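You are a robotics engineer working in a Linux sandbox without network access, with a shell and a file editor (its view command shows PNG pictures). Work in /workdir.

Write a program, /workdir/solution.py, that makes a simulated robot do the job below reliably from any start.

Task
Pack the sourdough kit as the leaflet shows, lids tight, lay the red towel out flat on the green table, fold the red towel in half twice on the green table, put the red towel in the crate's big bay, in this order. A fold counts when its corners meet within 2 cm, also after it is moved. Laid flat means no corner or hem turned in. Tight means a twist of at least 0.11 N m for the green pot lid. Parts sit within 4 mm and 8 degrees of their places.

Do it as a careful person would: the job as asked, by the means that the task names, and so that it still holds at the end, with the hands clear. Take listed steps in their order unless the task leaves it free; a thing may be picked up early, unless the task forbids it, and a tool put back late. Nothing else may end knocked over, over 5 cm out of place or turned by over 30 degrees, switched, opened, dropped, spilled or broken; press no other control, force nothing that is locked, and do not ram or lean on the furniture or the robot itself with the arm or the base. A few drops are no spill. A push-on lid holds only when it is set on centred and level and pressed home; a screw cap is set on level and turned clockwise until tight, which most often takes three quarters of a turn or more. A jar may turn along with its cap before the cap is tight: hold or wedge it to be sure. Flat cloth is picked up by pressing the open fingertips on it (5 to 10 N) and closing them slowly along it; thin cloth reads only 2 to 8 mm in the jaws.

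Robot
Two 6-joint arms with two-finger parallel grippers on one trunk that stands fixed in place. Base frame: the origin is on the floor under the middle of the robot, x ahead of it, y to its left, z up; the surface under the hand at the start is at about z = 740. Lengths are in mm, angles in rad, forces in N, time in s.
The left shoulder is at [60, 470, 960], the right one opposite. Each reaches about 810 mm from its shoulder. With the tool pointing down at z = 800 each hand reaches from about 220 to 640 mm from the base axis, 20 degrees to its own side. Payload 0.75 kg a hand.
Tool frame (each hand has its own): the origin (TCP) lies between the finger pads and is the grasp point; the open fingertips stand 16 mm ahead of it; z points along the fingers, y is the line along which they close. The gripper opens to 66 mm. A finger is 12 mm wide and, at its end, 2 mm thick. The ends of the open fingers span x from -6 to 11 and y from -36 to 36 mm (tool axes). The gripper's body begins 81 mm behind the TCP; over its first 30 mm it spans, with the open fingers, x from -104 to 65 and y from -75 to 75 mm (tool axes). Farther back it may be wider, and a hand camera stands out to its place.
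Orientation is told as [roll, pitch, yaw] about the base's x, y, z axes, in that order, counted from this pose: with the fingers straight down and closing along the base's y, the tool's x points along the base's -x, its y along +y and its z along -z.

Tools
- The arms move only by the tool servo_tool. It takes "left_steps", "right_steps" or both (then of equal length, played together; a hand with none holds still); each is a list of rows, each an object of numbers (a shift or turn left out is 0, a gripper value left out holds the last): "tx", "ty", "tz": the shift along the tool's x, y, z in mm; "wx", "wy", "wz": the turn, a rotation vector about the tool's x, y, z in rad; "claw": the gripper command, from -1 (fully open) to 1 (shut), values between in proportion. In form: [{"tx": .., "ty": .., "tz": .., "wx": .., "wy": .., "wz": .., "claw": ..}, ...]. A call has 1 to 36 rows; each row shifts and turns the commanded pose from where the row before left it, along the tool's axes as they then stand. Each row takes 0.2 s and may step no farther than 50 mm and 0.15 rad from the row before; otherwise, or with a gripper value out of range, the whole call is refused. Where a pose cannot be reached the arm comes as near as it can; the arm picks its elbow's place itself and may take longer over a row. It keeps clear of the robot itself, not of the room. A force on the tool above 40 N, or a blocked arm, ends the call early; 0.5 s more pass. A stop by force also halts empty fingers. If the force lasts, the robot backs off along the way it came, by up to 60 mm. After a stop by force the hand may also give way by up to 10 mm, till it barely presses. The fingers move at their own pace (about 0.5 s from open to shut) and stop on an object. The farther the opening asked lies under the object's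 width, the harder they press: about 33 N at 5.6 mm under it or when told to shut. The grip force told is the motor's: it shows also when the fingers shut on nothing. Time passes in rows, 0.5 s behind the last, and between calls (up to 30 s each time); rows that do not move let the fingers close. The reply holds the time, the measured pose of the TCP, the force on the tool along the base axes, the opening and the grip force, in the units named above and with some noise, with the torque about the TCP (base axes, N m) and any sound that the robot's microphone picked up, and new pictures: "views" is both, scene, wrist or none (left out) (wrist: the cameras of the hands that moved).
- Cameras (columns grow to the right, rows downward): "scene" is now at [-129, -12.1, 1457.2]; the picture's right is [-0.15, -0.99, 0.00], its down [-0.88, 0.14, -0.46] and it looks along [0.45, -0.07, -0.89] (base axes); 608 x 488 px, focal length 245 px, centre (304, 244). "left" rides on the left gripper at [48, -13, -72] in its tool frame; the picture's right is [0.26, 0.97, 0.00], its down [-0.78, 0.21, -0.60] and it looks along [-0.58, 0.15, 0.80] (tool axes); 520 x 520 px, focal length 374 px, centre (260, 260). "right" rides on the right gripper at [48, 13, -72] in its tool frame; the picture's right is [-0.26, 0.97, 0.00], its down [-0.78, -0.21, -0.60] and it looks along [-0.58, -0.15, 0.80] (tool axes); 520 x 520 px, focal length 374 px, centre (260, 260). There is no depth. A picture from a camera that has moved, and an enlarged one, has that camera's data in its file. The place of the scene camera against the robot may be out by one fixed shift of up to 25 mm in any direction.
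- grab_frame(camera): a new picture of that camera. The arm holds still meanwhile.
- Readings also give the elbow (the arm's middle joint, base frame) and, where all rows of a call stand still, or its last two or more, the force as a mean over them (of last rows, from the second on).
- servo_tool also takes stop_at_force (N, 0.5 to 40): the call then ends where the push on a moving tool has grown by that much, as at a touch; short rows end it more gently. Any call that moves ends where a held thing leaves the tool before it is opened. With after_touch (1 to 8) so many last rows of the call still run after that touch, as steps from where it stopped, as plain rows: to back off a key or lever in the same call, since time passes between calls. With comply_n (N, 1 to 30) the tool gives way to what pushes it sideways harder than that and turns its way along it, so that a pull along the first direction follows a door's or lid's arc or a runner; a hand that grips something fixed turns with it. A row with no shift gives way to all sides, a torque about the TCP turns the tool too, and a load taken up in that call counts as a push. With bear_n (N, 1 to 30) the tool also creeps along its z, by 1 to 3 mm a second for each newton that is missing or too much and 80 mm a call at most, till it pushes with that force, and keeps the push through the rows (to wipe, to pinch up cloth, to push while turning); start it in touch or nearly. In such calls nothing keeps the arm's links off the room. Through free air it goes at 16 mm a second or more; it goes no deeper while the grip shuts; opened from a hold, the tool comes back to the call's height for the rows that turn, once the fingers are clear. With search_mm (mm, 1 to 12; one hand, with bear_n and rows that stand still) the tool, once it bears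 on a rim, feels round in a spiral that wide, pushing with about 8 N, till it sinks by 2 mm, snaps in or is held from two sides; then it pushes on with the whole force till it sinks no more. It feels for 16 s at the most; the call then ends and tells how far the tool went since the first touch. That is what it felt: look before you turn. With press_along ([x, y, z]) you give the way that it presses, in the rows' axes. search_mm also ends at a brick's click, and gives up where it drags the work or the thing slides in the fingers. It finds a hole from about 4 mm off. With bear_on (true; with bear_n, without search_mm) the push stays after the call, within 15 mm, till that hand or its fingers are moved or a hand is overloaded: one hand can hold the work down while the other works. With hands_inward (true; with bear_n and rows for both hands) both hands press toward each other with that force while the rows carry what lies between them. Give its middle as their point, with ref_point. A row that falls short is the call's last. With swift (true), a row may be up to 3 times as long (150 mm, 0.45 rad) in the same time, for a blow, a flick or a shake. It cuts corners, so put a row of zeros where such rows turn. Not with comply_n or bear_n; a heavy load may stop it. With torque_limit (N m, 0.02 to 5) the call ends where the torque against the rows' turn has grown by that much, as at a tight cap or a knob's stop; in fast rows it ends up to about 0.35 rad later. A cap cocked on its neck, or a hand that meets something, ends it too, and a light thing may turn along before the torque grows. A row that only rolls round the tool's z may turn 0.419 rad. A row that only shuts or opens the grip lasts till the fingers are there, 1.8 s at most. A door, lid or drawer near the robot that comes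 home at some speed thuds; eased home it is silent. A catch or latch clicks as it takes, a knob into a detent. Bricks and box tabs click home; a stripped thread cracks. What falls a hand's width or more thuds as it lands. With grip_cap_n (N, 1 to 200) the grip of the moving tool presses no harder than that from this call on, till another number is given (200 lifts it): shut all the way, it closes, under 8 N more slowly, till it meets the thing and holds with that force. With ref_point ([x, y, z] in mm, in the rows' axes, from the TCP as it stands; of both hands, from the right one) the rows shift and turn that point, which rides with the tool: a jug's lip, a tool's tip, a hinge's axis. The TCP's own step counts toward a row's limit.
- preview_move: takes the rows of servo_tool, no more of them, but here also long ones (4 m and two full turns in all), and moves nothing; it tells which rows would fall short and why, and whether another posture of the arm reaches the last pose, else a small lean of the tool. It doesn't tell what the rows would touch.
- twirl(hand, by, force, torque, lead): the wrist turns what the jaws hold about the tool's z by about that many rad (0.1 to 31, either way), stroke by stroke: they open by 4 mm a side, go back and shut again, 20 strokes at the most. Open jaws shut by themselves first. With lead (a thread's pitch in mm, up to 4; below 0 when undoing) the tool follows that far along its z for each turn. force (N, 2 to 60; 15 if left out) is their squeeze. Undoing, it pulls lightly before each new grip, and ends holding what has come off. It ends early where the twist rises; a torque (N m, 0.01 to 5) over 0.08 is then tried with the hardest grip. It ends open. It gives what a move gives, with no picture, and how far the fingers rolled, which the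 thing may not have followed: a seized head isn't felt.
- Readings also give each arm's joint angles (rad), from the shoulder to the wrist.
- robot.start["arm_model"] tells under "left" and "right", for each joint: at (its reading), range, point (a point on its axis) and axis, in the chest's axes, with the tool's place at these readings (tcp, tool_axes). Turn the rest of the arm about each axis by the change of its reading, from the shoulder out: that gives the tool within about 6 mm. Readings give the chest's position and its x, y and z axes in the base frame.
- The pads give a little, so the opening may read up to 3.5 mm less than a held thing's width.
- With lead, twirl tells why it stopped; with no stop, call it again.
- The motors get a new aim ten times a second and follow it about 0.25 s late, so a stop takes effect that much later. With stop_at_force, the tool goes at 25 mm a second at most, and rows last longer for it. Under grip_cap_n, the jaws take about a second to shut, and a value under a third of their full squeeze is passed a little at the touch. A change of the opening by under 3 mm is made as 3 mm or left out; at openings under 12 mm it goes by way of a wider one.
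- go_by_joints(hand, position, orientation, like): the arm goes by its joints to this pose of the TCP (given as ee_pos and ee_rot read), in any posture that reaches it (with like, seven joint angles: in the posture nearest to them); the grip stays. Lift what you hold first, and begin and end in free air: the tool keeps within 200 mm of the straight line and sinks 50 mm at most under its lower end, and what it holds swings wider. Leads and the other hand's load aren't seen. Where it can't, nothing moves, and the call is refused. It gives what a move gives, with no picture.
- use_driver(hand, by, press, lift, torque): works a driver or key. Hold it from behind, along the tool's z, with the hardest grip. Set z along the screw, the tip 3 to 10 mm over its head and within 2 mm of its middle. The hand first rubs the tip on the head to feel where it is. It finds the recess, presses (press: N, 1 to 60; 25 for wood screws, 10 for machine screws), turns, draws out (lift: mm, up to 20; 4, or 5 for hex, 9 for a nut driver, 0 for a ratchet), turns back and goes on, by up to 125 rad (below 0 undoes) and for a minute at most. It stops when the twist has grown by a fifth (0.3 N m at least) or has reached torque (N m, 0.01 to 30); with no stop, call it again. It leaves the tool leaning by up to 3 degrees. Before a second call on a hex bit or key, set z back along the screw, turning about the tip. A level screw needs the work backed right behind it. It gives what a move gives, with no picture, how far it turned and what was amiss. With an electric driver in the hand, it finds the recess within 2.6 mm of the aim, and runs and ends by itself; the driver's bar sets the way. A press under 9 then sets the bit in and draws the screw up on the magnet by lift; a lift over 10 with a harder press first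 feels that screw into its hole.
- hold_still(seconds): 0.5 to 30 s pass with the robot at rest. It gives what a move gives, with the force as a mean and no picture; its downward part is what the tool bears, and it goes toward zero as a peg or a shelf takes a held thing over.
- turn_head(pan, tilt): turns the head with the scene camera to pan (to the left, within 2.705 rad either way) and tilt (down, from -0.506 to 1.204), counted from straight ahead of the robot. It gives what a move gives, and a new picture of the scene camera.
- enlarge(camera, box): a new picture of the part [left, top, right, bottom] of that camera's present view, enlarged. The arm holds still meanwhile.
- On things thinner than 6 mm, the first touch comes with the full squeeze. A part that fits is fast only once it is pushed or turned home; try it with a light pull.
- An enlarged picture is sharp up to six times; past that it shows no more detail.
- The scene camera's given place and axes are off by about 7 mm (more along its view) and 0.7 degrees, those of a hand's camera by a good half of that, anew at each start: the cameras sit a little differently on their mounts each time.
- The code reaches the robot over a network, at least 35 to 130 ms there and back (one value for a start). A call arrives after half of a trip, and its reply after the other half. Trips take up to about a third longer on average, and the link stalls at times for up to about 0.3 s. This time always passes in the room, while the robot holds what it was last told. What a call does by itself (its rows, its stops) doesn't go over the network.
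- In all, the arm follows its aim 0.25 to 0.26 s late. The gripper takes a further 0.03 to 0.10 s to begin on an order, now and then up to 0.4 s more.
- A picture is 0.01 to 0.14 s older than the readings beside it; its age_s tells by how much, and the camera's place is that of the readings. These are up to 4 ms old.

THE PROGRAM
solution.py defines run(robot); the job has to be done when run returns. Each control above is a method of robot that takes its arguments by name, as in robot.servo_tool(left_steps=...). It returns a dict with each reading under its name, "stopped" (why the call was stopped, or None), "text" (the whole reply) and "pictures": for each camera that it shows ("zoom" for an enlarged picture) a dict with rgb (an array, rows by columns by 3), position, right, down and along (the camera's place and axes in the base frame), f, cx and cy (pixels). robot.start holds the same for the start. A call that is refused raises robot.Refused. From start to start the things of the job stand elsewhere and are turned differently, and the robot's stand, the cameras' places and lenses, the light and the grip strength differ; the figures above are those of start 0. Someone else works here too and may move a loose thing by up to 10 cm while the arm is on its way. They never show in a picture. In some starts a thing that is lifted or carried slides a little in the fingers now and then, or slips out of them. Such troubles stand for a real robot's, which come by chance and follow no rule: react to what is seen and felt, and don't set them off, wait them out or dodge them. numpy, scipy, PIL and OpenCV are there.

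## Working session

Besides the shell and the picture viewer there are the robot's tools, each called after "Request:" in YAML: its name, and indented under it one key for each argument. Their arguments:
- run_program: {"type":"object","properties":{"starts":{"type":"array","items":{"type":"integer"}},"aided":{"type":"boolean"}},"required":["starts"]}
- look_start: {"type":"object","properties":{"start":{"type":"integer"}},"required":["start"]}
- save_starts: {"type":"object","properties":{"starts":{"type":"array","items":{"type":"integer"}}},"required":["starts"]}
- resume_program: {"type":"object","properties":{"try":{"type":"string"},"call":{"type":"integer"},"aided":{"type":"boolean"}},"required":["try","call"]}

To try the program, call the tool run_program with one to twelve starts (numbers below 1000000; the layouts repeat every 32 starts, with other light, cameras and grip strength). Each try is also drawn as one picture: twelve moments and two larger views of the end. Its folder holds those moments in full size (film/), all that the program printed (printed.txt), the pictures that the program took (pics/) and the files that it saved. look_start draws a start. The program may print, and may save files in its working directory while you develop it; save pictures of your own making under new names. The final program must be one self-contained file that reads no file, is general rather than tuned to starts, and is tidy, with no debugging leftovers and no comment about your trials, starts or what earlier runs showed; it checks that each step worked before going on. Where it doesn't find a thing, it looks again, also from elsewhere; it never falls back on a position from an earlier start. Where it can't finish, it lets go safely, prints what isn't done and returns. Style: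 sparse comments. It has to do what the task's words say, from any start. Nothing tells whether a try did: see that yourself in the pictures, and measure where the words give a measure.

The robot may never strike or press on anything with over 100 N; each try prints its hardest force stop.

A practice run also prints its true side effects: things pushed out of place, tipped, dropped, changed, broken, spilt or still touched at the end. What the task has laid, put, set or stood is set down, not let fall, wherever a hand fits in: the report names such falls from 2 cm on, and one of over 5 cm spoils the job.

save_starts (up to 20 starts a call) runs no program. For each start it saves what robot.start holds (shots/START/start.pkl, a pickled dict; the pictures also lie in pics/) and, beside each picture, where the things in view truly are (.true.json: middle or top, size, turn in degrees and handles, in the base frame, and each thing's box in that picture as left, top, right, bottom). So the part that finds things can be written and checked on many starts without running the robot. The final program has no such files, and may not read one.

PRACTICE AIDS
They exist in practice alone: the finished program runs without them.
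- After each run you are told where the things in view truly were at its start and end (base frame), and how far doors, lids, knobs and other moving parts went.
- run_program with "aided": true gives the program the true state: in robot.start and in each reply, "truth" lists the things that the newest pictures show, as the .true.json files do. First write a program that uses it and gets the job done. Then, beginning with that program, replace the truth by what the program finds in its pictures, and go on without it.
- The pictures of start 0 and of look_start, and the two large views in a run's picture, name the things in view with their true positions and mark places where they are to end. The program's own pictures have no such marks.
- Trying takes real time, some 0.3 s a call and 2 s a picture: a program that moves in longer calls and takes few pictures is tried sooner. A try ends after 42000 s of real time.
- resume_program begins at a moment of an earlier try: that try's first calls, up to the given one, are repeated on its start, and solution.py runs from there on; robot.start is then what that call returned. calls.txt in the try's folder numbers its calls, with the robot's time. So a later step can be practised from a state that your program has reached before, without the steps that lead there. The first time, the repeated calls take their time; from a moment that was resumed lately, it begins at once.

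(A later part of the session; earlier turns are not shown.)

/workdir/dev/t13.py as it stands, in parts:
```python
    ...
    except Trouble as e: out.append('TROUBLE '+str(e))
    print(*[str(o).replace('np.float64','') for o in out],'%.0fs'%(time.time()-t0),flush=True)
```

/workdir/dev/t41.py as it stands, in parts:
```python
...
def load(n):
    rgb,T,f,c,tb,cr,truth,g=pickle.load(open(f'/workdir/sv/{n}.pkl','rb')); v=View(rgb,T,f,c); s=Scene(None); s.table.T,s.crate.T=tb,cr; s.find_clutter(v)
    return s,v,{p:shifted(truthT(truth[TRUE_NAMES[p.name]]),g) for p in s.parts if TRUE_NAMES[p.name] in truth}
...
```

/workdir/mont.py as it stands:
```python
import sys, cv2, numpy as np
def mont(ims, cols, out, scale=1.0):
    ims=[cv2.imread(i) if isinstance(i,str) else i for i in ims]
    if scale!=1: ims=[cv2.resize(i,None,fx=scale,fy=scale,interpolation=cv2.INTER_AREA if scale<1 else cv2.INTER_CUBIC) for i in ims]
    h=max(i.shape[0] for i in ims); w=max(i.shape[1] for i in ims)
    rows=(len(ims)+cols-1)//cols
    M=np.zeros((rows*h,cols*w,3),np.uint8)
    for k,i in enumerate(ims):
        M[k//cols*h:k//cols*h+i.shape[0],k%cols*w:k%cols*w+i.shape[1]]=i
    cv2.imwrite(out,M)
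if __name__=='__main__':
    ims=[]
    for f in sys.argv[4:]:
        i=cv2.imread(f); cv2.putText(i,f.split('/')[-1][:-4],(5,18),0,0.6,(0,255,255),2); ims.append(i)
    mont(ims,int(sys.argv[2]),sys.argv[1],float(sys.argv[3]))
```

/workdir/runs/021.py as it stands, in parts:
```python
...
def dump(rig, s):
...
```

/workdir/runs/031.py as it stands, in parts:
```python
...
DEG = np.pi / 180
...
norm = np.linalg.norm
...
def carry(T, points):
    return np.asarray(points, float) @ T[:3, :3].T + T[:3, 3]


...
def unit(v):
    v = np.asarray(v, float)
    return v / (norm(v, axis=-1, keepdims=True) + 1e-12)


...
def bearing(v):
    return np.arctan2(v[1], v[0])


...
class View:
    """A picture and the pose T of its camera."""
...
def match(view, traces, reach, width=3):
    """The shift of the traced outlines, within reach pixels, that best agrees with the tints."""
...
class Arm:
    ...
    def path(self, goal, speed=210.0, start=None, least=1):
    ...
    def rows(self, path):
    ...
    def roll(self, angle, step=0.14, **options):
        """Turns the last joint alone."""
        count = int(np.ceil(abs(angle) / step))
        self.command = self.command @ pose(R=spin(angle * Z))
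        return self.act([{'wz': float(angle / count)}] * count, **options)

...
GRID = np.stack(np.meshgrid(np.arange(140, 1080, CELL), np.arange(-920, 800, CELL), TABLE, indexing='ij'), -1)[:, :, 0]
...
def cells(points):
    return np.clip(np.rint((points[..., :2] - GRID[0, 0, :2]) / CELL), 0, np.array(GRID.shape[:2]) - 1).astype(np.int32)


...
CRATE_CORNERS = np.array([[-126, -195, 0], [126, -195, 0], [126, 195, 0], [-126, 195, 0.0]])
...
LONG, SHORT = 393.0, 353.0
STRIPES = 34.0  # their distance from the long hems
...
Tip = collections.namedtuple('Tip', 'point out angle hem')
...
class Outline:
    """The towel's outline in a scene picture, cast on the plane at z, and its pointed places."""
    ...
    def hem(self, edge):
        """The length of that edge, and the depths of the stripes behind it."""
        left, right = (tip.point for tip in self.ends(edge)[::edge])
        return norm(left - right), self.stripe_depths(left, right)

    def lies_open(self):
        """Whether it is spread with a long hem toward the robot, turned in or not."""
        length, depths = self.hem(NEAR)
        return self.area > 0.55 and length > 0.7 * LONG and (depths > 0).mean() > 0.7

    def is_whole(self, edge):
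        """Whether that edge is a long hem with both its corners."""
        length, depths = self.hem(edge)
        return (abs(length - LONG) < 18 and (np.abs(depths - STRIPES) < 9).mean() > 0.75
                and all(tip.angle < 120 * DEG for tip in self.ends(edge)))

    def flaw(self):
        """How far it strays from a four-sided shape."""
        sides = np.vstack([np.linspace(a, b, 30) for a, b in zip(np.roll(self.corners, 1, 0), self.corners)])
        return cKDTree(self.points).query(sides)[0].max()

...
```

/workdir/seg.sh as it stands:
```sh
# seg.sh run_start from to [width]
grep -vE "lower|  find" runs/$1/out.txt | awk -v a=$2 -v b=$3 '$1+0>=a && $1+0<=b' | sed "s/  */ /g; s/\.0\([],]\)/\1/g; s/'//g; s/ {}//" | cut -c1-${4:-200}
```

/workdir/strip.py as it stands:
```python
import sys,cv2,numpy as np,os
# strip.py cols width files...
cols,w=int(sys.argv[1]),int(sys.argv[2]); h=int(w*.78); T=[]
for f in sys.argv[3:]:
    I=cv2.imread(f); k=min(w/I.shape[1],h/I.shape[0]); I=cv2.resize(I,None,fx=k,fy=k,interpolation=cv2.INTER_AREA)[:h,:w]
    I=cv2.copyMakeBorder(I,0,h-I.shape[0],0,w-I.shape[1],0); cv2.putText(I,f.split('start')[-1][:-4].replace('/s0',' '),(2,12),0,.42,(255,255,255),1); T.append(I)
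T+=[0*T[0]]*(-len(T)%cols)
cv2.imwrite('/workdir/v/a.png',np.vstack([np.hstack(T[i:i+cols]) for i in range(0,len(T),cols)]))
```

```bash
cd /workdir/dev && cat lib.py | head -30; cat > t61.py <<'E'
from lib import *
seen=set()
for f in sorted(glob.glob('../runs/0[23][1-9]_start*/ck_*_aside.pkl'))[::-1]:
    s=int(f.split('start')[1].split('/')[0])%32
    if s in seen: continue
    seen.add(s); st=pickle.load(open(f,'rb')); L=GRID[st['leaflet']>0]; t=st['things']; tb=[v for k,v in t.items() if 'table' in k][0]; c=t['crate']
    print(s,'edge %.0f y %.0f'%(tb[0,3]-350,tb[1,3]),'leaf',(L[:,0].min(),L[:,1].min(),L[:,1].max()) if len(L) else None,'crate',np.int32(c[:2,3]),int(bearing(c[:3,0])/DEG),'ymax %.0f'%carry(c,CRATE_CORNERS)[:,1].max(),'rest',None if t['scraper rest'] is None else np.int32(t['scraper rest'][:2,3]))
E
python3 t61.py | sed 's/np.float64//g' | sort -n
```

```text
import os,sys,glob,json,pickle,time
sys.path.insert(0,'/workdir')
from mont import mont
for f in sorted(glob.glob('/workdir/src/*.py'))+['/workdir/dev/dbg.py']: exec(compile(open(f).read(),f,'exec'))
np.set_printoptions(precision=2,suppress=True,linewidth=200)
def pic(f):
    j=json.load(open(f[:-4]+'.json')); j['rgb']=cv2.imread(f)[:,:,::-1].copy(); return j
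def vw(f):
    j=pic(f); return View(j['rgb'],camera_pose(j),j['f'],(j['cx'],j['cy']))
def tw(g): return g*[1,1,1,1/DEG,1/DEG,1/DEG]
def reading(r,h): return pose(r[h+'_ee_pos'],Rotation.from_euler('xyz',r[h+'_ee_rot']).as_matrix()@np.diag([-1.,1,-1]))
def truthT(t):
    if 'top' in t: return standing(t['top'])
    return standing(t['centre'],t['yaw']*DEG,t['foot_top_z'][0])
DBG['offline']=True
def stream(f):
    f=open(f if f.endswith('.pkl') else f'/workdir/runs/{f}/log.pkl','rb')
    while True:
        try: yield pickle.load(f)
        except Exception: return
0 edge 260 y -59 leaf ((684.0), (32.0), (528.0)) crate [ 478 -417] -11 ymax -202 rest [315 500]
1 edge 204 y 88 leaf ((676.0), (368.0), (676.0)) crate [ 461 -361] 1 ymax -162 rest None
2 edge 253 y -34 leaf ((688.0), (44.0), (552.0)) crate [ 511 -400] 0 ymax -205 rest [307 499]
3 edge 249 y -139 leaf ((736.0), (-12.0), (448.0)) crate [ 485 -459] -6 ymax -252 rest [302 431]
5 edge 189 y -165 leaf ((612.0), (-40.0), (420.0)) crate [ 542 -480] -12 ymax -262 rest [296 405]
6 edge 273 y -112 leaf ((744.0), (8.0), (476.0)) crate [ 501 -412] -10 ymax -198 rest [327 457]
7 edge 208 y -64 leaf ((684.0), (92.0), (520.0)) crate [ 434 -445] 26 ymax -214 rest [294 499]
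9 edge 231 y -118 leaf ((688.0), (8.0), (468.0)) crate [ 465 -439] 25 ymax -209 rest [295 453]
10 edge 252 y 74 leaf ((732.0), (232.0), (660.0)) crate [ 475 -364] 3 ymax -163 rest [313 435]
11 edge 285 y 33 leaf ((640.0), (136.0), (620.0)) crate [ 447 -410] -1 ymax -212 rest [340 500]
12 edge 240 y -132 leaf ((720.0), (0.0), (452.0)) crate [ 472 -405] 3 ymax -204 rest [294 436]
13 edge 204 y -185 leaf ((692.0), (80.0), (400.0)) crate [ 440 -482] -5 ymax -275 rest [296 383]
14 edge 243 y 20 leaf ((708.0), (140.0), (604.0)) crate [ 488 -424] 5 ymax -218 rest [492 418]
16 edge 305 y 45 leaf ((792.0), (196.0), (632.0)) crate [ 477 -400] 0 ymax -203 rest [374 441]
18 edge 241 y -5 leaf ((732.0), (136.0), (580.0)) crate [ 548 -387] 1 ymax -188 rest [296 498]
19 edge 234 y 75 leaf ((672.0), (184.0), (660.0)) crate [ 559 -356] 0 ymax -161 rest [385 145]
20 edge 234 y -84 leaf ((708.0), (120.0), (504.0)) crate [ 543 -441] 29 ymax -210 rest [296 488]
21 edge 229 y -115 leaf ((716.0), (-16.0), (468.0)) crate [ 498 -460] 28 ymax -229 rest [293 455]
23 edge 238 y -9 leaf ((728.0), (152.0), (576.0)) crate [ 469 -413] 0 ymax -218 rest [293 500]
24 edge 244 y 91 leaf ((720.0), (248.0), (676.0)) crate [ 469 -364] -2 ymax -164 rest [403 373]
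25 edge 242 y 20 leaf ((704.0), (168.0), (604.0)) crate [ 555 -404] 1 ymax -207 rest [436 357]
29 edge 183 y 33 leaf ((660.0), (180.0), (620.0)) crate [ 446 -411] -1 ymax -214 rest [330 449]
31 edge 215 y -175 leaf ((696.0), (-16.0), (412.0)) crate [ 504 -437] 27 ymax -207 rest [295 397]
```

```bash
cd /workdir && r=runs/031_start; python3 strip.py 5 384 ${r}38/s1112_look.jpg ${r}38/s1455_look.jpg ${r}39/s0982_look.jpg ${r}39/s1062_look.jpg ${r}39/s1103_look.jpg ${r}39/s1184_look.jpg ${r}48/s1477_look.jpg ${r}48/s1515_look.jpg ${r}48/s1531_hung.jpg ${r}48/s1538_look.jpg ${r}61/s1349_look.jpg ${r}61/s1391_look.jpg ${r}61/s1527_look.jpg ${r}61/s1543_hung.jpg ${r}61/s1550_look.jpg; for a in 38:1112 38:1455 39:982 39:1062 39:1103 39:1184 48:1477 48:1515 48:1538 61:1349 61:1391 61:1527 61:1550; do bash seg.sh 031_start${a%:*} ${a#*:} ${a#*:} 400 | grep -E "look|CLOTH" | sed 's/\]\] \[(.*/]]/' | tr '\n' ' '; echo; done
```

```text
1112 1548s look area 0.920 flaw 15.3 [376. 308.6 389.9 362.6] [[269, -132], [576, -166], [635, 219], [273, 243]] 1112 1548s CLOTH [[268, -161, 741], [551, -168, 741], [606, 211, 741], [257, 231, 747]] 0.92 761.0 
1455 2134s look area 0.919 flaw 14.8 [392. 351.1 392.8 307.9] [[279, -154], [628, -119], [579, 270], [273, 237]] 1455 2134s CLOTH [[553, 260, 746], [252, 234, 742], [262, -149, 742], [597, -120, 741]] 0.9 767.0 
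982 1300s look area 0.947 flaw 23.3 [399.2 362.4 369.5 332.5] [[250, -145], [612, -161], [627, 207], [297, 251]] 982 1300s CLOTH [[619, 225, 741], [309, 217, 741], [250, -147, 741], [578, -147, 760]] 0.94 760.0 
1062 1449s look area 0.964 flaw 23.9 [397.7 349.3 383. 349.4] [[270, -172], [619, -160], [623, 222], [274, 225]] 1062 1449s CLOTH [[614, 215, 742], [290, 195, 741], [265, -177, 741], [592, -163, 755]] 0.96 755.0 
1103 1527s look area 0.979 flaw 18.7 [397.2 355.9 386. 346.5] [[261, -168], [616, -150], [603, 234], [256, 228]] 1103 1527s CLOTH [[592, 229, 741], [266, 199, 741], [258, -173, 743], [595, -152, 755]] 0.96 755.0 
1184 1670s look area 0.947 flaw 13.7 [394.8 353.8 382.8 330.9] [[225, -179], [578, -175], [580, 207], [250, 214]] 1184 1670s CLOTH [[569, 204, 741], [255, 190, 741], [222, -176, 743], [561, -180, 744]] 0.94 756.0 
1477 2154s look area 0.968 flaw 9.0 [397.5 333.4 388.2 352.1] [[311, -118], [644, -136], [681, 249], [330, 279]] 1477 2154s CLOTH [[641, -151, 741], [310, -137, 744], [322, 255, 741], [671, 231, 752]] 0.95 755.0 
1515 2229s look area 0.988 flaw 12.6 [400.4 348.9 385.7 353.4] [[321, -133], [670, -123], [668, 262], [315, 266]] 1515 2229s CLOTH [[668, -135, 741], [321, -149, 744], [310, 245, 741], [654, 242, 741]] 0.98 752.0 
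1538 2285s look area 0.526 flaw 20.2 [395. 175.6 407.4 191.9] [[473, -52], [635, 17], [475, 391], [304, 304]] 1538 2285s CLOTH [[631, 2, 741], [609, 4, 741], [421, 353, 748], [472, 358, 741]] 0.54 761.0 
1349 1914s look area 0.946 flaw 25.2 [389.1 342. 389.2 340.9] [[283, -146], [625, -130], [621, 258], [280, 242]] 1349 1914s CLOTH [[304, -148, 742], [641, -125, 742], [643, 252, 741], [327, 237, 761]] 0.94 761.0 
1391 1996s look area 0.960 flaw 18.4 [394.4 345.8 389.7 339.8] [[267, -143], [609, -90], [559, 296], [223, 248]] 1391 1996s CLOTH [[290, -145, 741], [625, -86, 743], [576, 291, 741], [256, 242, 754]] 0.95 755.0 
1527 2244s look area 0.958 flaw 7.4 [396.7 337.3 386.8 343.5] [[250, -162], [588, -157], [596, 229], [252, 234]] 1527 2244s CLOTH [[265, -160, 741], [604, -156, 741], [611, 226, 741], [269, 228, 747]] 0.94 751.0 
1550 2290s look area 0.489 flaw 16.1 [398.9 162.7 413. 174.5] [[456, -92], [606, -29], [433, 345], [279, 264]] 1550 2290s CLOTH [[611, -39, 741], [614, -14, 743], [445, 338, 741], [461, 325, 741]] 0.51 762.0 
```

View /workdir/v/a.png

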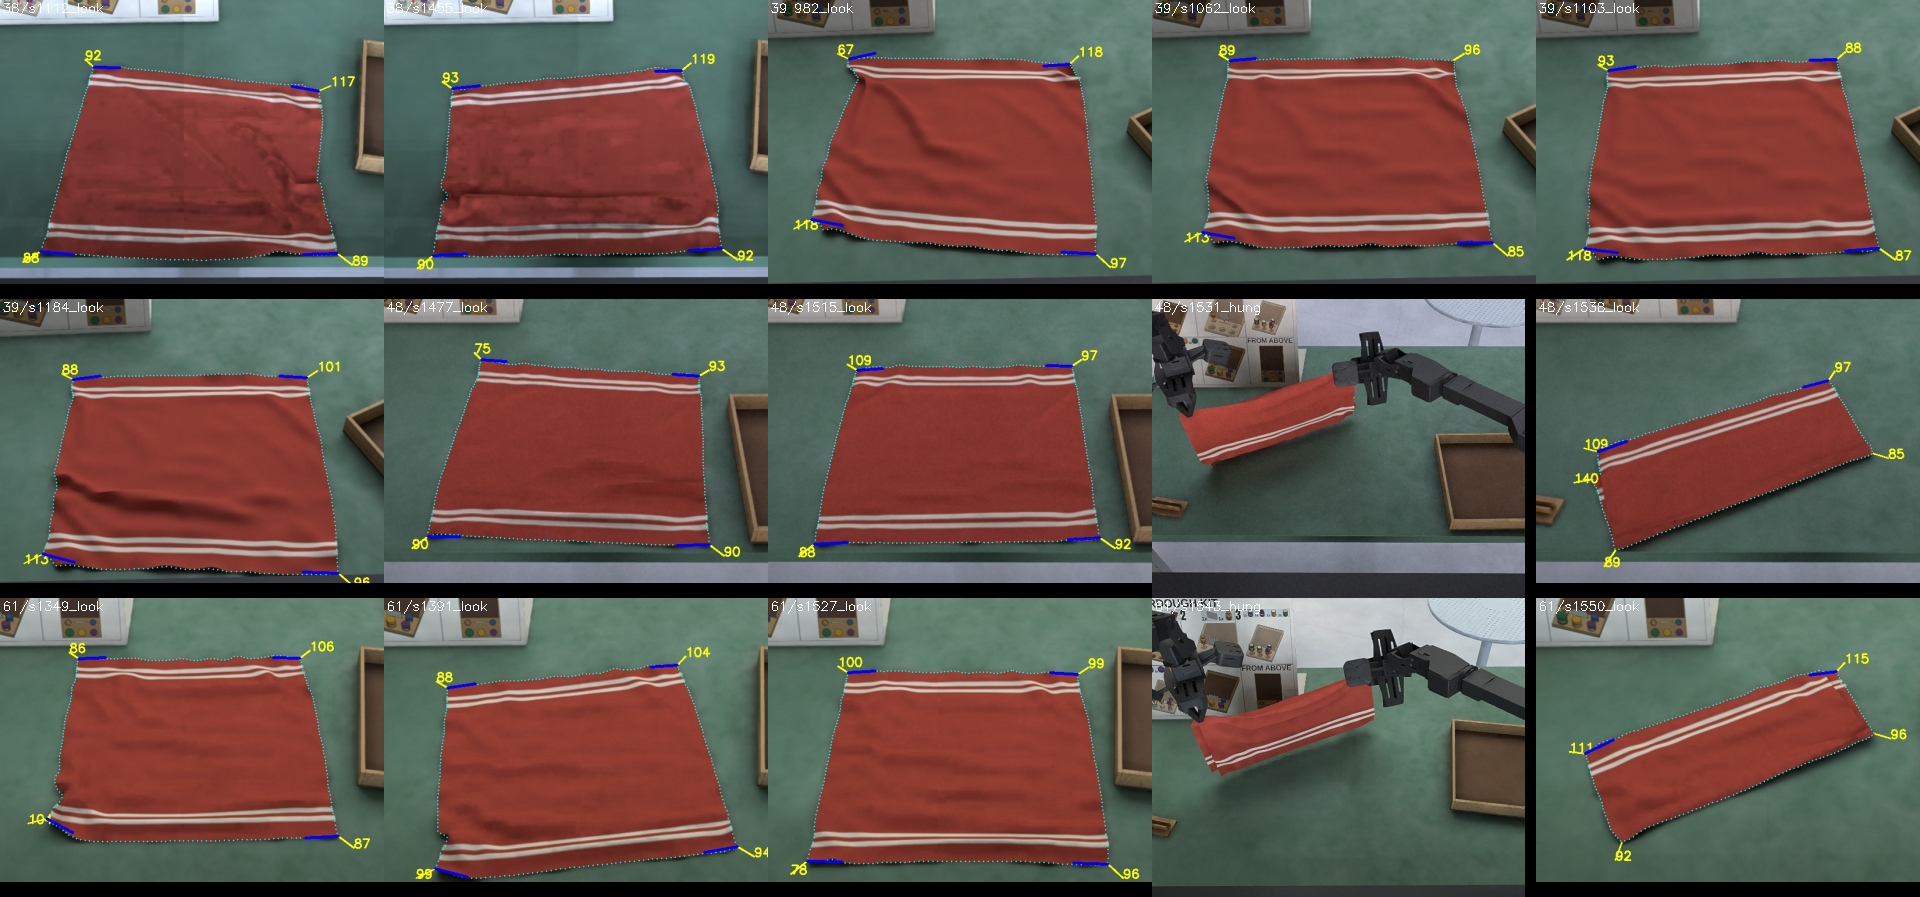

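```bash
cd /workdir && r=031_start; bash seg.sh ${r}39 828 843 210 | grep -v look; echo; bash seg.sh ${r}55 1232 1250 210 | grep -v look; echo; bash seg.sh ${r}35 1228 1241 210 | grep -v look; echo;  bash seg.sh ${r}61 1106 1124 210 | grep -v look
```

```text
828 1037s pinch left [554.6 125.4 742. ] lean 22 [8.9 6.9 4.9] 4.6 50.0 9
828 1037s pinch right [552.1 -84.1 742. ] lean 22 [ 6.5 -6. 3.5] 9.4 50.0 9
830 1042s moved True [(left, array([-3.3, -1.4, -2.7]), 3.1, 10, [-8.3, 8.2, -5.3]), (right, array([5.2, 0.9, 5.2]), 9.1, 16, [9.5, 8, 3.4])]
831 1042s CLOTH lifted [[452, 122, 1095], [423, 86, 773], [458, -34, 782], [465, -66, 1055]] 0.09 1098.0
832 1048s moved True [(left, array([-3.3, -0.7, -3.4]), 3.4, 0, [-6, 8.4, -6.3]), (right, array([ 5.7, -4.9, 3.9]), 9.1, 0, [-5.3, -6.9, -6.2])]
833 1050s moved True [(left, array([-2.6, 2.5, -0.9]), 3.4, 30, [-10.8, 7, -6.2]), (right, array([ 2.9, -0.4, 1.1]), 9.1, 38, [0.7, 0.5, 1.9])]
834 1052s moved True [(left, array([-2.7, 0.8, -0.5]), 3.4, 28, [1.9, -0.4, 2.8]), (right, array([3.8, 1. , 3. ]), 9.1, 36, [-4.4, -4, -1.1])]
835 1052s CLOTH hung [[575, 140, 1048], [589, 138, 741], [639, -16, 746], [598, -54, 1011]] 0.15 1050.0
836 1057s moved True [(left, array([ 3.6, -4. , 0.2]), 3.4, 0, [1.7, -2.5, 7.4]), (right, array([ 1. , -1.7, 5.5]), 9.1, 0, [3.1, 1.3, 1.7])]
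837 1057s CLOTH laid [[310, 124, 777], [551, 125, 743], [568, -24, 744], [325, -66, 741]] 0.5 786.0
842 1066s CLOTH [[188, -623, 731], [293, -334, 750], [296, -473, 778], [293, -612, 957]] 0.36 1001.0

1233 1622s moved True [(left, array([ 1.2, -0.6, 1.1]), 49.9, 21, [1.3, -0.4, 3.4]), (right, array([-1.1, 2. , 0.2]), 50.1, 21, [0.2, 0.6, 2.5])]
1235 1627s pinch left [554.6 152.4 742. ] lean 22 [6.8 5.3 4.1] 9.4 50.0 9
1235 1627s pinch right [ 570.1 -104.7 742. ] lean 22 [ 3.4 -2.4 0.7] 7.1 50.0 9
1237 1631s moved True [(left, array([-1.7, -0.4, -0.2]), 9.2, 16, [9.8, -7.8, 6.8]), (right, array([-1.9, -8. , -1.1]), 7.1, 18, [0.9, -1, -3.7])]
1238 1631s CLOTH lifted [[506, 145, 803], [476, 119, 1094], [466, -141, 1101], [450, -184, 821]] 0.14 1122.0
1239 1637s moved True [(left, array([-1. , 0.1, -1.5]), 9.2, 1, [-5.8, 7.9, -7.5]), (right, array([-2.9, -9.3, -0.9]), 7.4, 0, [-5, -6.6, -6.8])]
1240 1640s moved True [(left, array([-1.7, 1.5, -0.4]), 9, 40, [-10.9, 5.6, -5.3]), (right, array([-3.4, -7.8, -0. ]), 7.4, 42, [-11, -6.2, -4.9])]
1241 1642s moved True [(left, array([-2.3, 0.7, -4.2]), 9, 38, [-10.1, 4.8, -3.4]), (right, array([-2.3, -6.6, 1.5]), 7.4, 40, [-7.4, -4.8, -1.9])]
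1242 1642s CLOTH hung [[691, 94, 760], [630, 134, 1047], [607, -131, 1050], [610, -176, 777]] 0.13 1075.0
1243 1647s moved True [(left, array([ 2.8, -1.6, 1. ]), 9.2, 0, [2.5, -1.5, 0.6]), (right, array([2.5, 2.5, 1.7]), 7.1, 0, [1.6, 1.9, 1.7])]
1244 1647s CLOTH laid [[599, 227, 742], [334, 128, 747], [317, -116, 765], [535, -141, 743]] 0.68 779.0
1249 1655s TROUBLE the towel is not in view

1228 1722s moved True [(left, array([-3.6, 0.9, 0.5]), 2.6, 14, [8.6, -5.9, 6.8]), (right, array([ 1. , -2. , -1.7]), 3.5, 28, [-6.6, -4.8, -6.1])]
1229 1722s moved True [(left, array([-3.9, 2.3, 0.9]), 2.6, 11, [-8.5, 5.6, -8.3]), (right, array([ 0.9, -2.4, -0.9]), 3.5, 26, [-7.1, -7, -7.1])]
1230 1723s moved True [(left, array([-3.6, 0.4, 0.6]), 2.6, 10, [-8.8, 5.6, -7.6]), (right, array([ 0.7, -2.7, -1.9]), 3.5, 26, [7.9, 8.2, 7])]
1231 1724s moved True [(left, array([-2.6, -2.1, -4.5]), 2.6, 10, [7.7, -5.9, 4.6]), (right, array([ 0.4, -1. , -1. ]), 3.5, 24, [-7, -6.6, -7.6])]
1232 1725s moved True [(left, array([-4.1, -2.6, -0.2]), 2.6, 7, [-3, 1.2, -2.3]), (right, array([-0.7, -0.1, -0.7]), 3.5, 21, [-7.3, -3.5, -5.1])]
1233 1726s moved True [(left, array([-6. , -5.4, 0.5]), 2.6, 6, [-9, 2.2, -9.1]), (right, array([-1.7, 3.6, -1.5]), 3.7, 21, [8.6, 10.5, 5.9])]
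1233 1726s span 389.7158995535448 380.72098463581267
1235 1726s TROUBLE the towel is not in view
1236 1730s ! servo_tool {stopped: stopped in row 11 (right hand): the held thing left the tool; the commanded pose is now the measured one}
1240 1737s moved True [(right, array([ 5.7, -0.3, -8.3]), 0, 32, [1.5, 1.5, -1.4])]
1240 1737s TROUBLE the towel slipped out of the fingers

1108 1497s pinch right [406.1 71.6 742. ] lean 20 [-11.7 7. 0.5] 3.0 50.0 9
1110 1500s moved True [(left, array([-1.1, 1.4, -1.5]), 5.3, 24, [0, 0.7, -4.7]), (right, array([ 1.6, -0. , 1.8]), 3, 19, [1.5, 2.6, -4.1])]
1111 1502s moved True [(left, array([-1.7, -1.9, 0.7]), 5.3, 18, [-8.1, 6.8, -8.4]), (right, array([-1.7, -0.1, 4.1]), 3, 34, [-5.2, -3.7, -5.8])]
1112 1503s moved True [(left, array([-1.4, -2.9, 0.7]), 5.3, 16, [-8.9, 5.4, -8.2]), (right, array([0.8, 0.8, 0.8]), 3, 34, [8, 9.2, 7.6])]
1113 1504s moved True [(left, array([-2. , -5.7, 1.3]), 5.3, 16, [10.2, -8.1, 7.5]), (right, array([-0.3, 1.4, 3.4]), 3, 32, [-7.2, -5.6, -6.5])]
1114 1505s moved True [(left, array([-6.1, -5.6, 3.6]), 5.3, 14, [-7.2, 2, -7.6]), (right, array([-0.7, 3.8, 1.8]), 3, 30, [-8.2, -5.9, -8.2])]
1114 1505s span 311.43824083579864 302.136114989834
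1116 1505s TROUBLE the towel is not in view
1117 1508s ! servo_tool {stopped: stopped in row 10 (right hand): the held thing left the tool; the commanded pose is now the measured one}
1121 1516s moved True [(left, array([ 2.2, -2.1, -9.3]), 4.9, 27, [2.5, 0.2, -2.2])]
1122 1518s moved True [(left, array([ 0.1, -3.3, 0.9]), 4.9, 52, [-4.2, 5, -6.1])]
1124 1518s CLOTH [[447, 29, 945], [464, 44, 986], [433, 75, 1199], [370, 73, 1150]] 0.1 1313.0
1124 1518s length 344.8109927393966 [ 390.1 66.7 1280.9]
```

```bash
cd /workdir/dev && cat > t62.py <<'E'
from lib import *
show_outline=lambda *a:None
def load(f):
    png,T,ff,c,t,g=pickle.load(open(f,'rb')); return View(cv2.imdecode(png,1),T,ff,c),t,g
import re
R=[]
for d in sorted(glob.glob('../runs/0[23][18]_start*')):
    last=None
    for l in open(d+'/out.txt'):
        m=re.match(r'(\d+) \d+s +CLOTH +(\[\[.*?\]\]) ([\d.]+) ([\d.]+)',l)
        if not m or float(m.group(3))<0.45 or float(m.group(4))>830: continue
        C=np.array(eval(m.group(2)),float)
        if last is not None and np.abs(C-last).max()<2: continue
        last=C; f=d+'/v%04d.pkl'%int(m.group(1))
        if not os.path.exists(f): continue
        try: v,t,g=load(f); o=Outline(v)
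        except Exception as e: continue
        R.append(dict(f=f[8:],C=C+g*(1,1,0),op=float(m.group(3)),points=o.points,corners=o.corners,sides=o.sides,area=o.area,flaw=o.flaw(),
            ends={e:[tuple(t) for t in o.ends(e)] for e in(1,-1)},hem={e:o.hem(e) for e in (1,-1)},whole={e:o.is_whole(e) for e in (1,-1)},open=o.lies_open()))
pickle.dump(R,open('outl.pkl','wb')); print(len(R))
E
export OMP_NUM_THREADS=1; time python3 t62.py
```

```text
Traceback (most recent call last):
  File "/workdir/dev/t62.py", line 9, in <module>
    for l in open(d+'/out.txt'):
             ~~~~^^^^^^^^^^^^^^
FileNotFoundError: [Errno 2] No such file or directory: '../runs/031_start49/out.txt'

real	0m42.335s
user	0m40.529s
sys	0m1.141s
```

```bash
cd /workdir/dev && touch ../runs/031_start49/out.txt; export OMP_NUM_THREADS=1; python3 t62.py; cat > t63.py <<'E'
from lib import *
R=pickle.load(open('outl.pkl','rb')); rows=[]
for r in R:
    if r['area']<0.85: continue
    P=r['points']
    for k,(e,i) in enumerate(((1,1),(-1,1),(-1,0),(1,0))):
        if abs(r['hem'][e][0]-LONG)>35 or (np.abs(r['hem'][e][1]-STRIPES)<9).mean()<.7: continue
        tip=Tip(*r['ends'][e][i]); j=norm(P-tip.point,axis=1).argmin(); Q=np.roll(P,-j,0)
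        # local corner from lines fitted 25..80 mm either side
        L=[]
        for w in(1,-1):
            S=Q[w*np.arange(15,40)]; c=S.mean(0); u=np.linalg.svd(S-c)[2][0]; n=np.cross(u,Z); L.append(np.r_[n[:2],-n@c])
        m=np.cross(*L); K=np.r_[m[:2]/m[2],742]
        c=r['C'][norm(r['C']-r['corners'][k],axis=1).argmin()]; out=unit(r['corners'][k]-r['corners'].mean(0))
        rows.append(((tip.point-c)@out,c[2]-741,tip.angle/DEG,norm(P-K,axis=1).min(),norm(P-r['corners'][k],axis=1).min(),r['f'].replace('_start','/')[:-4],k))
rows.sort(key=lambda r:-r[2]); print(len(rows))
for r in rows:
    if r[2]>103 or r[0]>12: print('in %.0f z %.0f ang %.0f loc %.0f glob %.0f %s %d'%r,end=' | ')
A=np.array([r[:5] for r in rows if r[2]<=103 and r[0]<=12]); print(); print(np.percentile(A,[5,50,90,97],axis=0))
E
python3 t63.py
```

```text
678
564
in -2 z 0 ang 180 loc 7 glob 52 028/1/v0619 0 | in -2 z 0 ang 180 loc 14 glob 24 031/48/v1499 2 | in 28 z 0 ang 140 loc 9 glob 19 028/11/v1220 0 | in 14 z 0 ang 140 loc 17 glob 28 031/48/v1006 0 | in 27 z 0 ang 140 loc 5 glob 42 028/14/v0537 0 | in 22 z 0 ang 139 loc 14 glob 22 031/35/v1113 0 | in 27 z 0 ang 139 loc 5 glob 42 028/14/v0542 0 | in 22 z 0 ang 139 loc 13 glob 24 031/35/v1105 0 | in 22 z 0 ang 139 loc 13 glob 23 031/35/v1100 0 | in -2 z 0 ang 139 loc 13 glob 24 031/48/v1507 2 | in 27 z 0 ang 139 loc 13 glob 28 028/5/v1125 2 | in 30 z 0 ang 138 loc 4 glob 38 028/10/v0199 0 | in 15 z 0 ang 138 loc 14 glob 28 031/48/v0998 0 | in 30 z 0 ang 136 loc 4 glob 35 028/10/v0204 0 | in 14 z 2 ang 136 loc 15 glob 19 031/50/v1430 3 | in 16 z 19 ang 133 loc 13 glob 26 028/5/v1157 3 | in 16 z 19 ang 132 loc 13 glob 25 028/5/v1152 3 | in 12 z 6 ang 131 loc 13 glob 20 031/50/v1421 3 | in 11 z 0 ang 131 loc 13 glob 19 021/0/v0271 0 | in 11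 z 0 ang 130 loc 13 glob 19 021/0/v0277 0 | in 27 z 0 ang 128 loc 2 glob 38 028/14/v0415 0 | in 27 z 0 ang 128 loc 2 glob 38 028/14/v0420 0 | in 17 z 21 ang 126 loc 14 glob 18 028/11/v1220 1 | in 16 z 0 ang 125 loc 10 glob 19 028/14/v0511 0 | in 16 z 0 ang 124 loc 10 glob 20 028/14/v0520 0 | in 24 z 11 ang 123 loc 8 glob 34 031/41/v1157 2 | in 12 z 0 ang 123 loc 10 glob 20 021/8/v0192 3 | in 20 z 0 ang 122 loc 2 glob 35 031/39/v1015 0 | in 5 z 9 ang 120 loc 3 glob 22 028/14/v0290 2 | in 5 z 8 ang 120 loc 11 glob 19 021/11/v0250 1 | in 20 z 0 ang 120 loc 2 glob 36 031/39/v1006 0 | in 0 z 0 ang 119 loc 15 glob 13 031/38/v1455 1 | in 14 z 0 ang 119 loc 6 glob 23 031/39/v0982 3 | in 10 z 15 ang 119 loc 4 glob 18 031/39/v1053 1 | in 9 z 0 ang 118 loc 7 glob 20 031/39/v1086 3 | in 10 z 15 ang 118 loc 4 glob 18 031/39/v1045 1 | in 11 z 0 ang 118 loc 6 glob 19 031/39/v1126 3 | in 12 z 0 ang 118 loc 12 glob 18 028/1/v0597 0 | in 12 z 0 ang 118 loc 8 glob 19 031/39/v1103 3 | in -0 z 0 ang 118 loc 14 glob 8 031/38/v1112 1 | in 10 z 0 ang 118 loc 7 glob 21 031/39/v1095 3 | in 14 z 19 ang 117 loc 8 glob 21 031/39/v0982 1 | in 26 z 0 ang 117 loc 10 glob 17 028/5/v1249 3 | in 12 z 0 ang 117 loc 12 glob 15 028/1/v0588 0 | in 11 z 0 ang 116 loc 6 glob 23 031/39/v1143 3 | in 6 z 13 ang 115 loc 13 glob 12 031/44/v1185 0 | in 1 z 12 ang 115 loc 11 glob 13 021/11/v0250 3 | in 20 z 1 ang 115 loc 1 glob 22 031/39/v1023 0 | in -1 z 13 ang 115 loc 9 glob 7 031/44/v1193 0 | in 11 z 0 ang 114 loc 9 glob 14 031/39/v1184 3 | in 7 z 0 ang 113 loc 12 glob 8 021/11/v0295 2 | in 1 z 0 ang 113 loc 14 glob 8 031/38/v1072 1 | in 1 z 0 ang 113 loc 14 glob 8 031/38/v1080 1 | in -1 z 5 ang 113 loc 7 glob 12 021/8/v0174 0 | in 12 z 0 ang 113 loc 1 glob 24 031/39/v1062 3 | in -0 z 0 ang 112 loc 7 glob 17 031/39/v1176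 0 | in 1 z 0 ang 112 loc 12 glob 9 031/38/v1088 1 | in -1 z 0 ang 112 loc 7 glob 17 031/39/v1167 0 | in 25 z 14 ang 112 loc 2 glob 21 031/41/v1165 2 | in 11 z 0 ang 112 loc 8 glob 27 028/1/v0542 3 | in 10 z 0 ang 111 loc 5 glob 21 031/39/v1206 3 | in 8 z 7 ang 111 loc 11 glob 21 028/10/v0471 2 | in 12 z 0 ang 111 loc 9 glob 8 021/8/v0367 3 | in 12 z 0 ang 111 loc 1 glob 23 031/39/v1053 3 | in 0 z 0 ang 111 loc 1 glob 17 028/25/v0551 1 | in 3 z 0 ang 111 loc 9 glob 9 028/11/v1330 1 | in 11 z 0 ang 111 loc 8 glob 15 031/39/v1176 3 | in 1 z 1 ang 111 loc 8 glob 11 031/39/v1126 1 | in -0 z 0 ang 111 loc 11 glob 11 031/61/v1332 1 | in 13 z 12 ang 110 loc 5 glob 15 021/8/v0174 2 | in -0 z 0 ang 110 loc 12 glob 10 031/61/v1340 1 | in -2 z 7 ang 110 loc 10 glob 19 028/14/v0338 3 | in 6 z 0 ang 110 loc 12 glob 8 021/11/v0306 2 | in 11 z 0 ang 109 loc 5 glob 38 031/39/v1015 3 | in 11 z 0 ang 109 loc 5 glob 37 031/39/v1006 3 | in 0 z 7 ang 109 loc 10 glob 22 028/14/v0333 3 | in 7 z 9 ang 109 loc 5 glob 21 028/1/v0588 2 | in 0 z 11 ang 109 loc 6 glob 14 028/19/v0502 0 | in 3 z 0 ang 109 loc 11 glob 7 021/11/v0204 2 | in 11 z 0 ang 108 loc 7 glob 14 031/39/v1167 3 | in 13 z 0 ang 107 loc 1 glob 23 031/39/v1045 3 | in -0 z 0 ang 107 loc 5 glob 13 031/48/v1515 2 | in 10 z 0 ang 107 loc 10 glob 7 021/11/v0283 2 | in 1 z 1 ang 107 loc 12 glob 10 031/61/v1349 1 | in -1 z 14 ang 107 loc 4 glob 22 031/61/v1373 3 | in -1 z 14 ang 106 loc 4 glob 23 031/61/v1382 3 | in 1 z 20 ang 105 loc 1 glob 25 031/61/v1349 3 | in -0 z 0 ang 105 loc 9 glob 8 031/41/v1157 1 | in 6 z 0 ang 105 loc 5 glob 16 031/48/v1461 3 | in 17 z 22 ang 105 loc 6 glob 14 031/39/v1006 1 | in 1 z 20 ang 105 loc 1 glob 24 031/61/v1340 3 | in 3 z 4 ang 104 loc 6 glob 7 031/38/v1487 2 | in 6 z 0 ang 104 loc 6 glob 17 031/48/v1469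 3 | in 1 z 2 ang 104 loc 10 glob 9 031/61/v1391 1 | in -0 z 0 ang 104 loc 4 glob 9 031/41/v1165 1 | in 1 z 2 ang 104 loc 9 glob 7 031/61/v1373 1 | in -0 z 12 ang 104 loc 9 glob 29 028/14/v0217 3 | in 0 z 3 ang 104 loc 4 glob 16 028/14/v0420 3 | in 3 z 4 ang 104 loc 6 glob 6 031/38/v1478 2 | in -1 z 0 ang 104 loc 8 glob 12 021/5/v0257 2 | in 12 z 0 ang 103 loc 6 glob 18 031/38/v1134 0 | in 1 z 2 ang 103 loc 10 glob 9 031/61/v1382 1 | in 7 z 9 ang 103 loc 6 glob 29 028/1/v0619 2 | in 0 z 3 ang 103 loc 3 glob 16 028/14/v0415 3 | in 0 z 0 ang 103 loc 8 glob 2 028/10/v0151 1 | in 1 z 11 ang 103 loc 8 glob 11 028/19/v0494 0 | in 13 z 0 ang 103 loc 5 glob 38 031/39/v1023 3 | in 21 z 0 ang 101 loc 1 glob 27 028/5/v1180 3 | in 14 z 0 ang 101 loc 1 glob 26 021/11/v0268 3 | in 22 z 0 ang 98 loc 2 glob 26 028/5/v1175 3 | in 26 z 30 ang 96 loc 6 glob 9 028/14/v0360 1 | in 13 z 0 ang 95 loc 1 glob 31 031/38/v1072 0 | in 25 z 29 ang 93 loc 5 glob 9 028/14/v0479 1 | in 13 z 14 ang 85 loc 1 glob 9 028/10/v0151 2 | in 16 z 23 ang 81 loc 1 glob 2 028/10/v0471 1 | in 14 z 20 ang 79 loc 1 glob 1 028/10/v0502 1 | in 12 z 16 ang 79 loc 1 glob 1 028/14/v0488 1 | in 13 z 19 ang 79 loc 2 glob 2 028/10/v0480 1 | in 12 z 15 ang 76 loc 2 glob 2 028/19/v0502 2 | in 15 z 18 ang 73 loc 4 glob 0 021/5/v0291 2 | in 23 z 25 ang 70 loc 5 glob 15 028/10/v0181 2 | in 12 z 13 ang 70 loc 4 glob 3 021/11/v0250 2 | in 16 z 18 ang 69 loc 3 glob 4 028/14/v0511 2 | in 21 z 22 ang 68 loc 3 glob 2 028/19/v0494 2 | in 25 z 27 ang 67 loc 3 glob 1 031/48/v1461 2 | 
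[[ -1.25   0.    79.17   0.46   1.18]
 [ -0.2    1.    90.97   2.31   5.23]
 [  3.15   7.    97.79   5.77  11.6 ]
 [  9.76  13.   101.13   7.84  18.31]]
```

```bash
cd /workdir/dev && cat > t64.py <<'E'
from lib import *
seen={}
for f in sorted(glob.glob('../runs/0*_start*/ck_*.pkl'))[::-1]:
    s=int(f.split('start')[1].split('/')[0])%32
    if s in seen: continue
    st=pickle.load(open(f,'rb')); L=st['leaflet']; seen[s]=f
    if L is None or L.shape!=GRID.shape[:2]: del seen[s]; continue
    tb=[v for k,v in st['things'].items() if 'table' in k][0]
    fr=[int(GRID[:,0,0][L[:,cells(np.array([0,y,0]))[1]]>0].min(initial=999)) for y in range(-50,301,50)]
    print(s,'edge %.0f'%(tb[0,3]-350),fr)
print(sorted(set(range(32))-set(seen)))
E
python3 t64.py | sort -n; cd ..; python3 strip.py 3 600 shots/{5,11,4,8,17,26,27,28,30}/pics/000_scene.png
```

```text
0 edge 260 [999, 999, 748, 736, 728, 720, 712, 704]
[17, 26, 27, 28, 30]
1 edge 204 [999, 999, 999, 999, 999, 999, 999, 999]
2 edge 253 [999, 999, 692, 688, 688, 688, 688, 692]
3 edge 249 [999, 736, 736, 736, 736, 736, 736, 736]
4 edge 204 [999, 999, 999, 999, 999, 668, 668, 672]
5 edge 189 [999, 656, 652, 644, 636, 632, 624, 620]
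6 edge 273 [999, 999, 752, 748, 748, 744, 744, 744]
7 edge 208 [999, 999, 999, 692, 692, 688, 688, 688]
8 edge 187 [999, 999, 684, 684, 684, 684, 684, 684]
9 edge 231 [999, 999, 712, 708, 704, 700, 696, 692]
10 edge 252 [999, 999, 999, 999, 999, 999, 732, 732]
11 edge 285 [999, 999, 999, 999, 724, 640, 652, 664]
12 edge 240 [999, 816, 720, 720, 720, 720, 724, 724]
13 edge 204 [999, 999, 999, 696, 692, 692, 692, 692]
14 edge 243 [999, 999, 999, 999, 740, 736, 736, 736]
15 edge 244 [724, 724, 724, 724, 724, 724, 724, 728]
16 edge 305 [999, 999, 999, 999, 999, 796, 792, 792]
18 edge 241 [999, 999, 999, 999, 732, 732, 732, 732]
19 edge 234 [999, 999, 999, 999, 999, 692, 684, 680]
20 edge 234 [999, 999, 999, 999, 712, 712, 708, 708]
21 edge 229 [999, 716, 716, 716, 716, 716, 720, 720]
22 edge 196 [780, 668, 668, 672, 676, 684, 676, 676]
23 edge 238 [999, 999, 999, 999, 732, 728, 728, 728]
24 edge 244 [999, 999, 999, 999, 999, 999, 740, 732]
25 edge 242 [999, 999, 999, 999, 999, 728, 724, 720]
29 edge 183 [999, 999, 999, 999, 999, 664, 664, 660]
31 edge 215 [999, 700, 700, 700, 700, 696, 696, 696]
```

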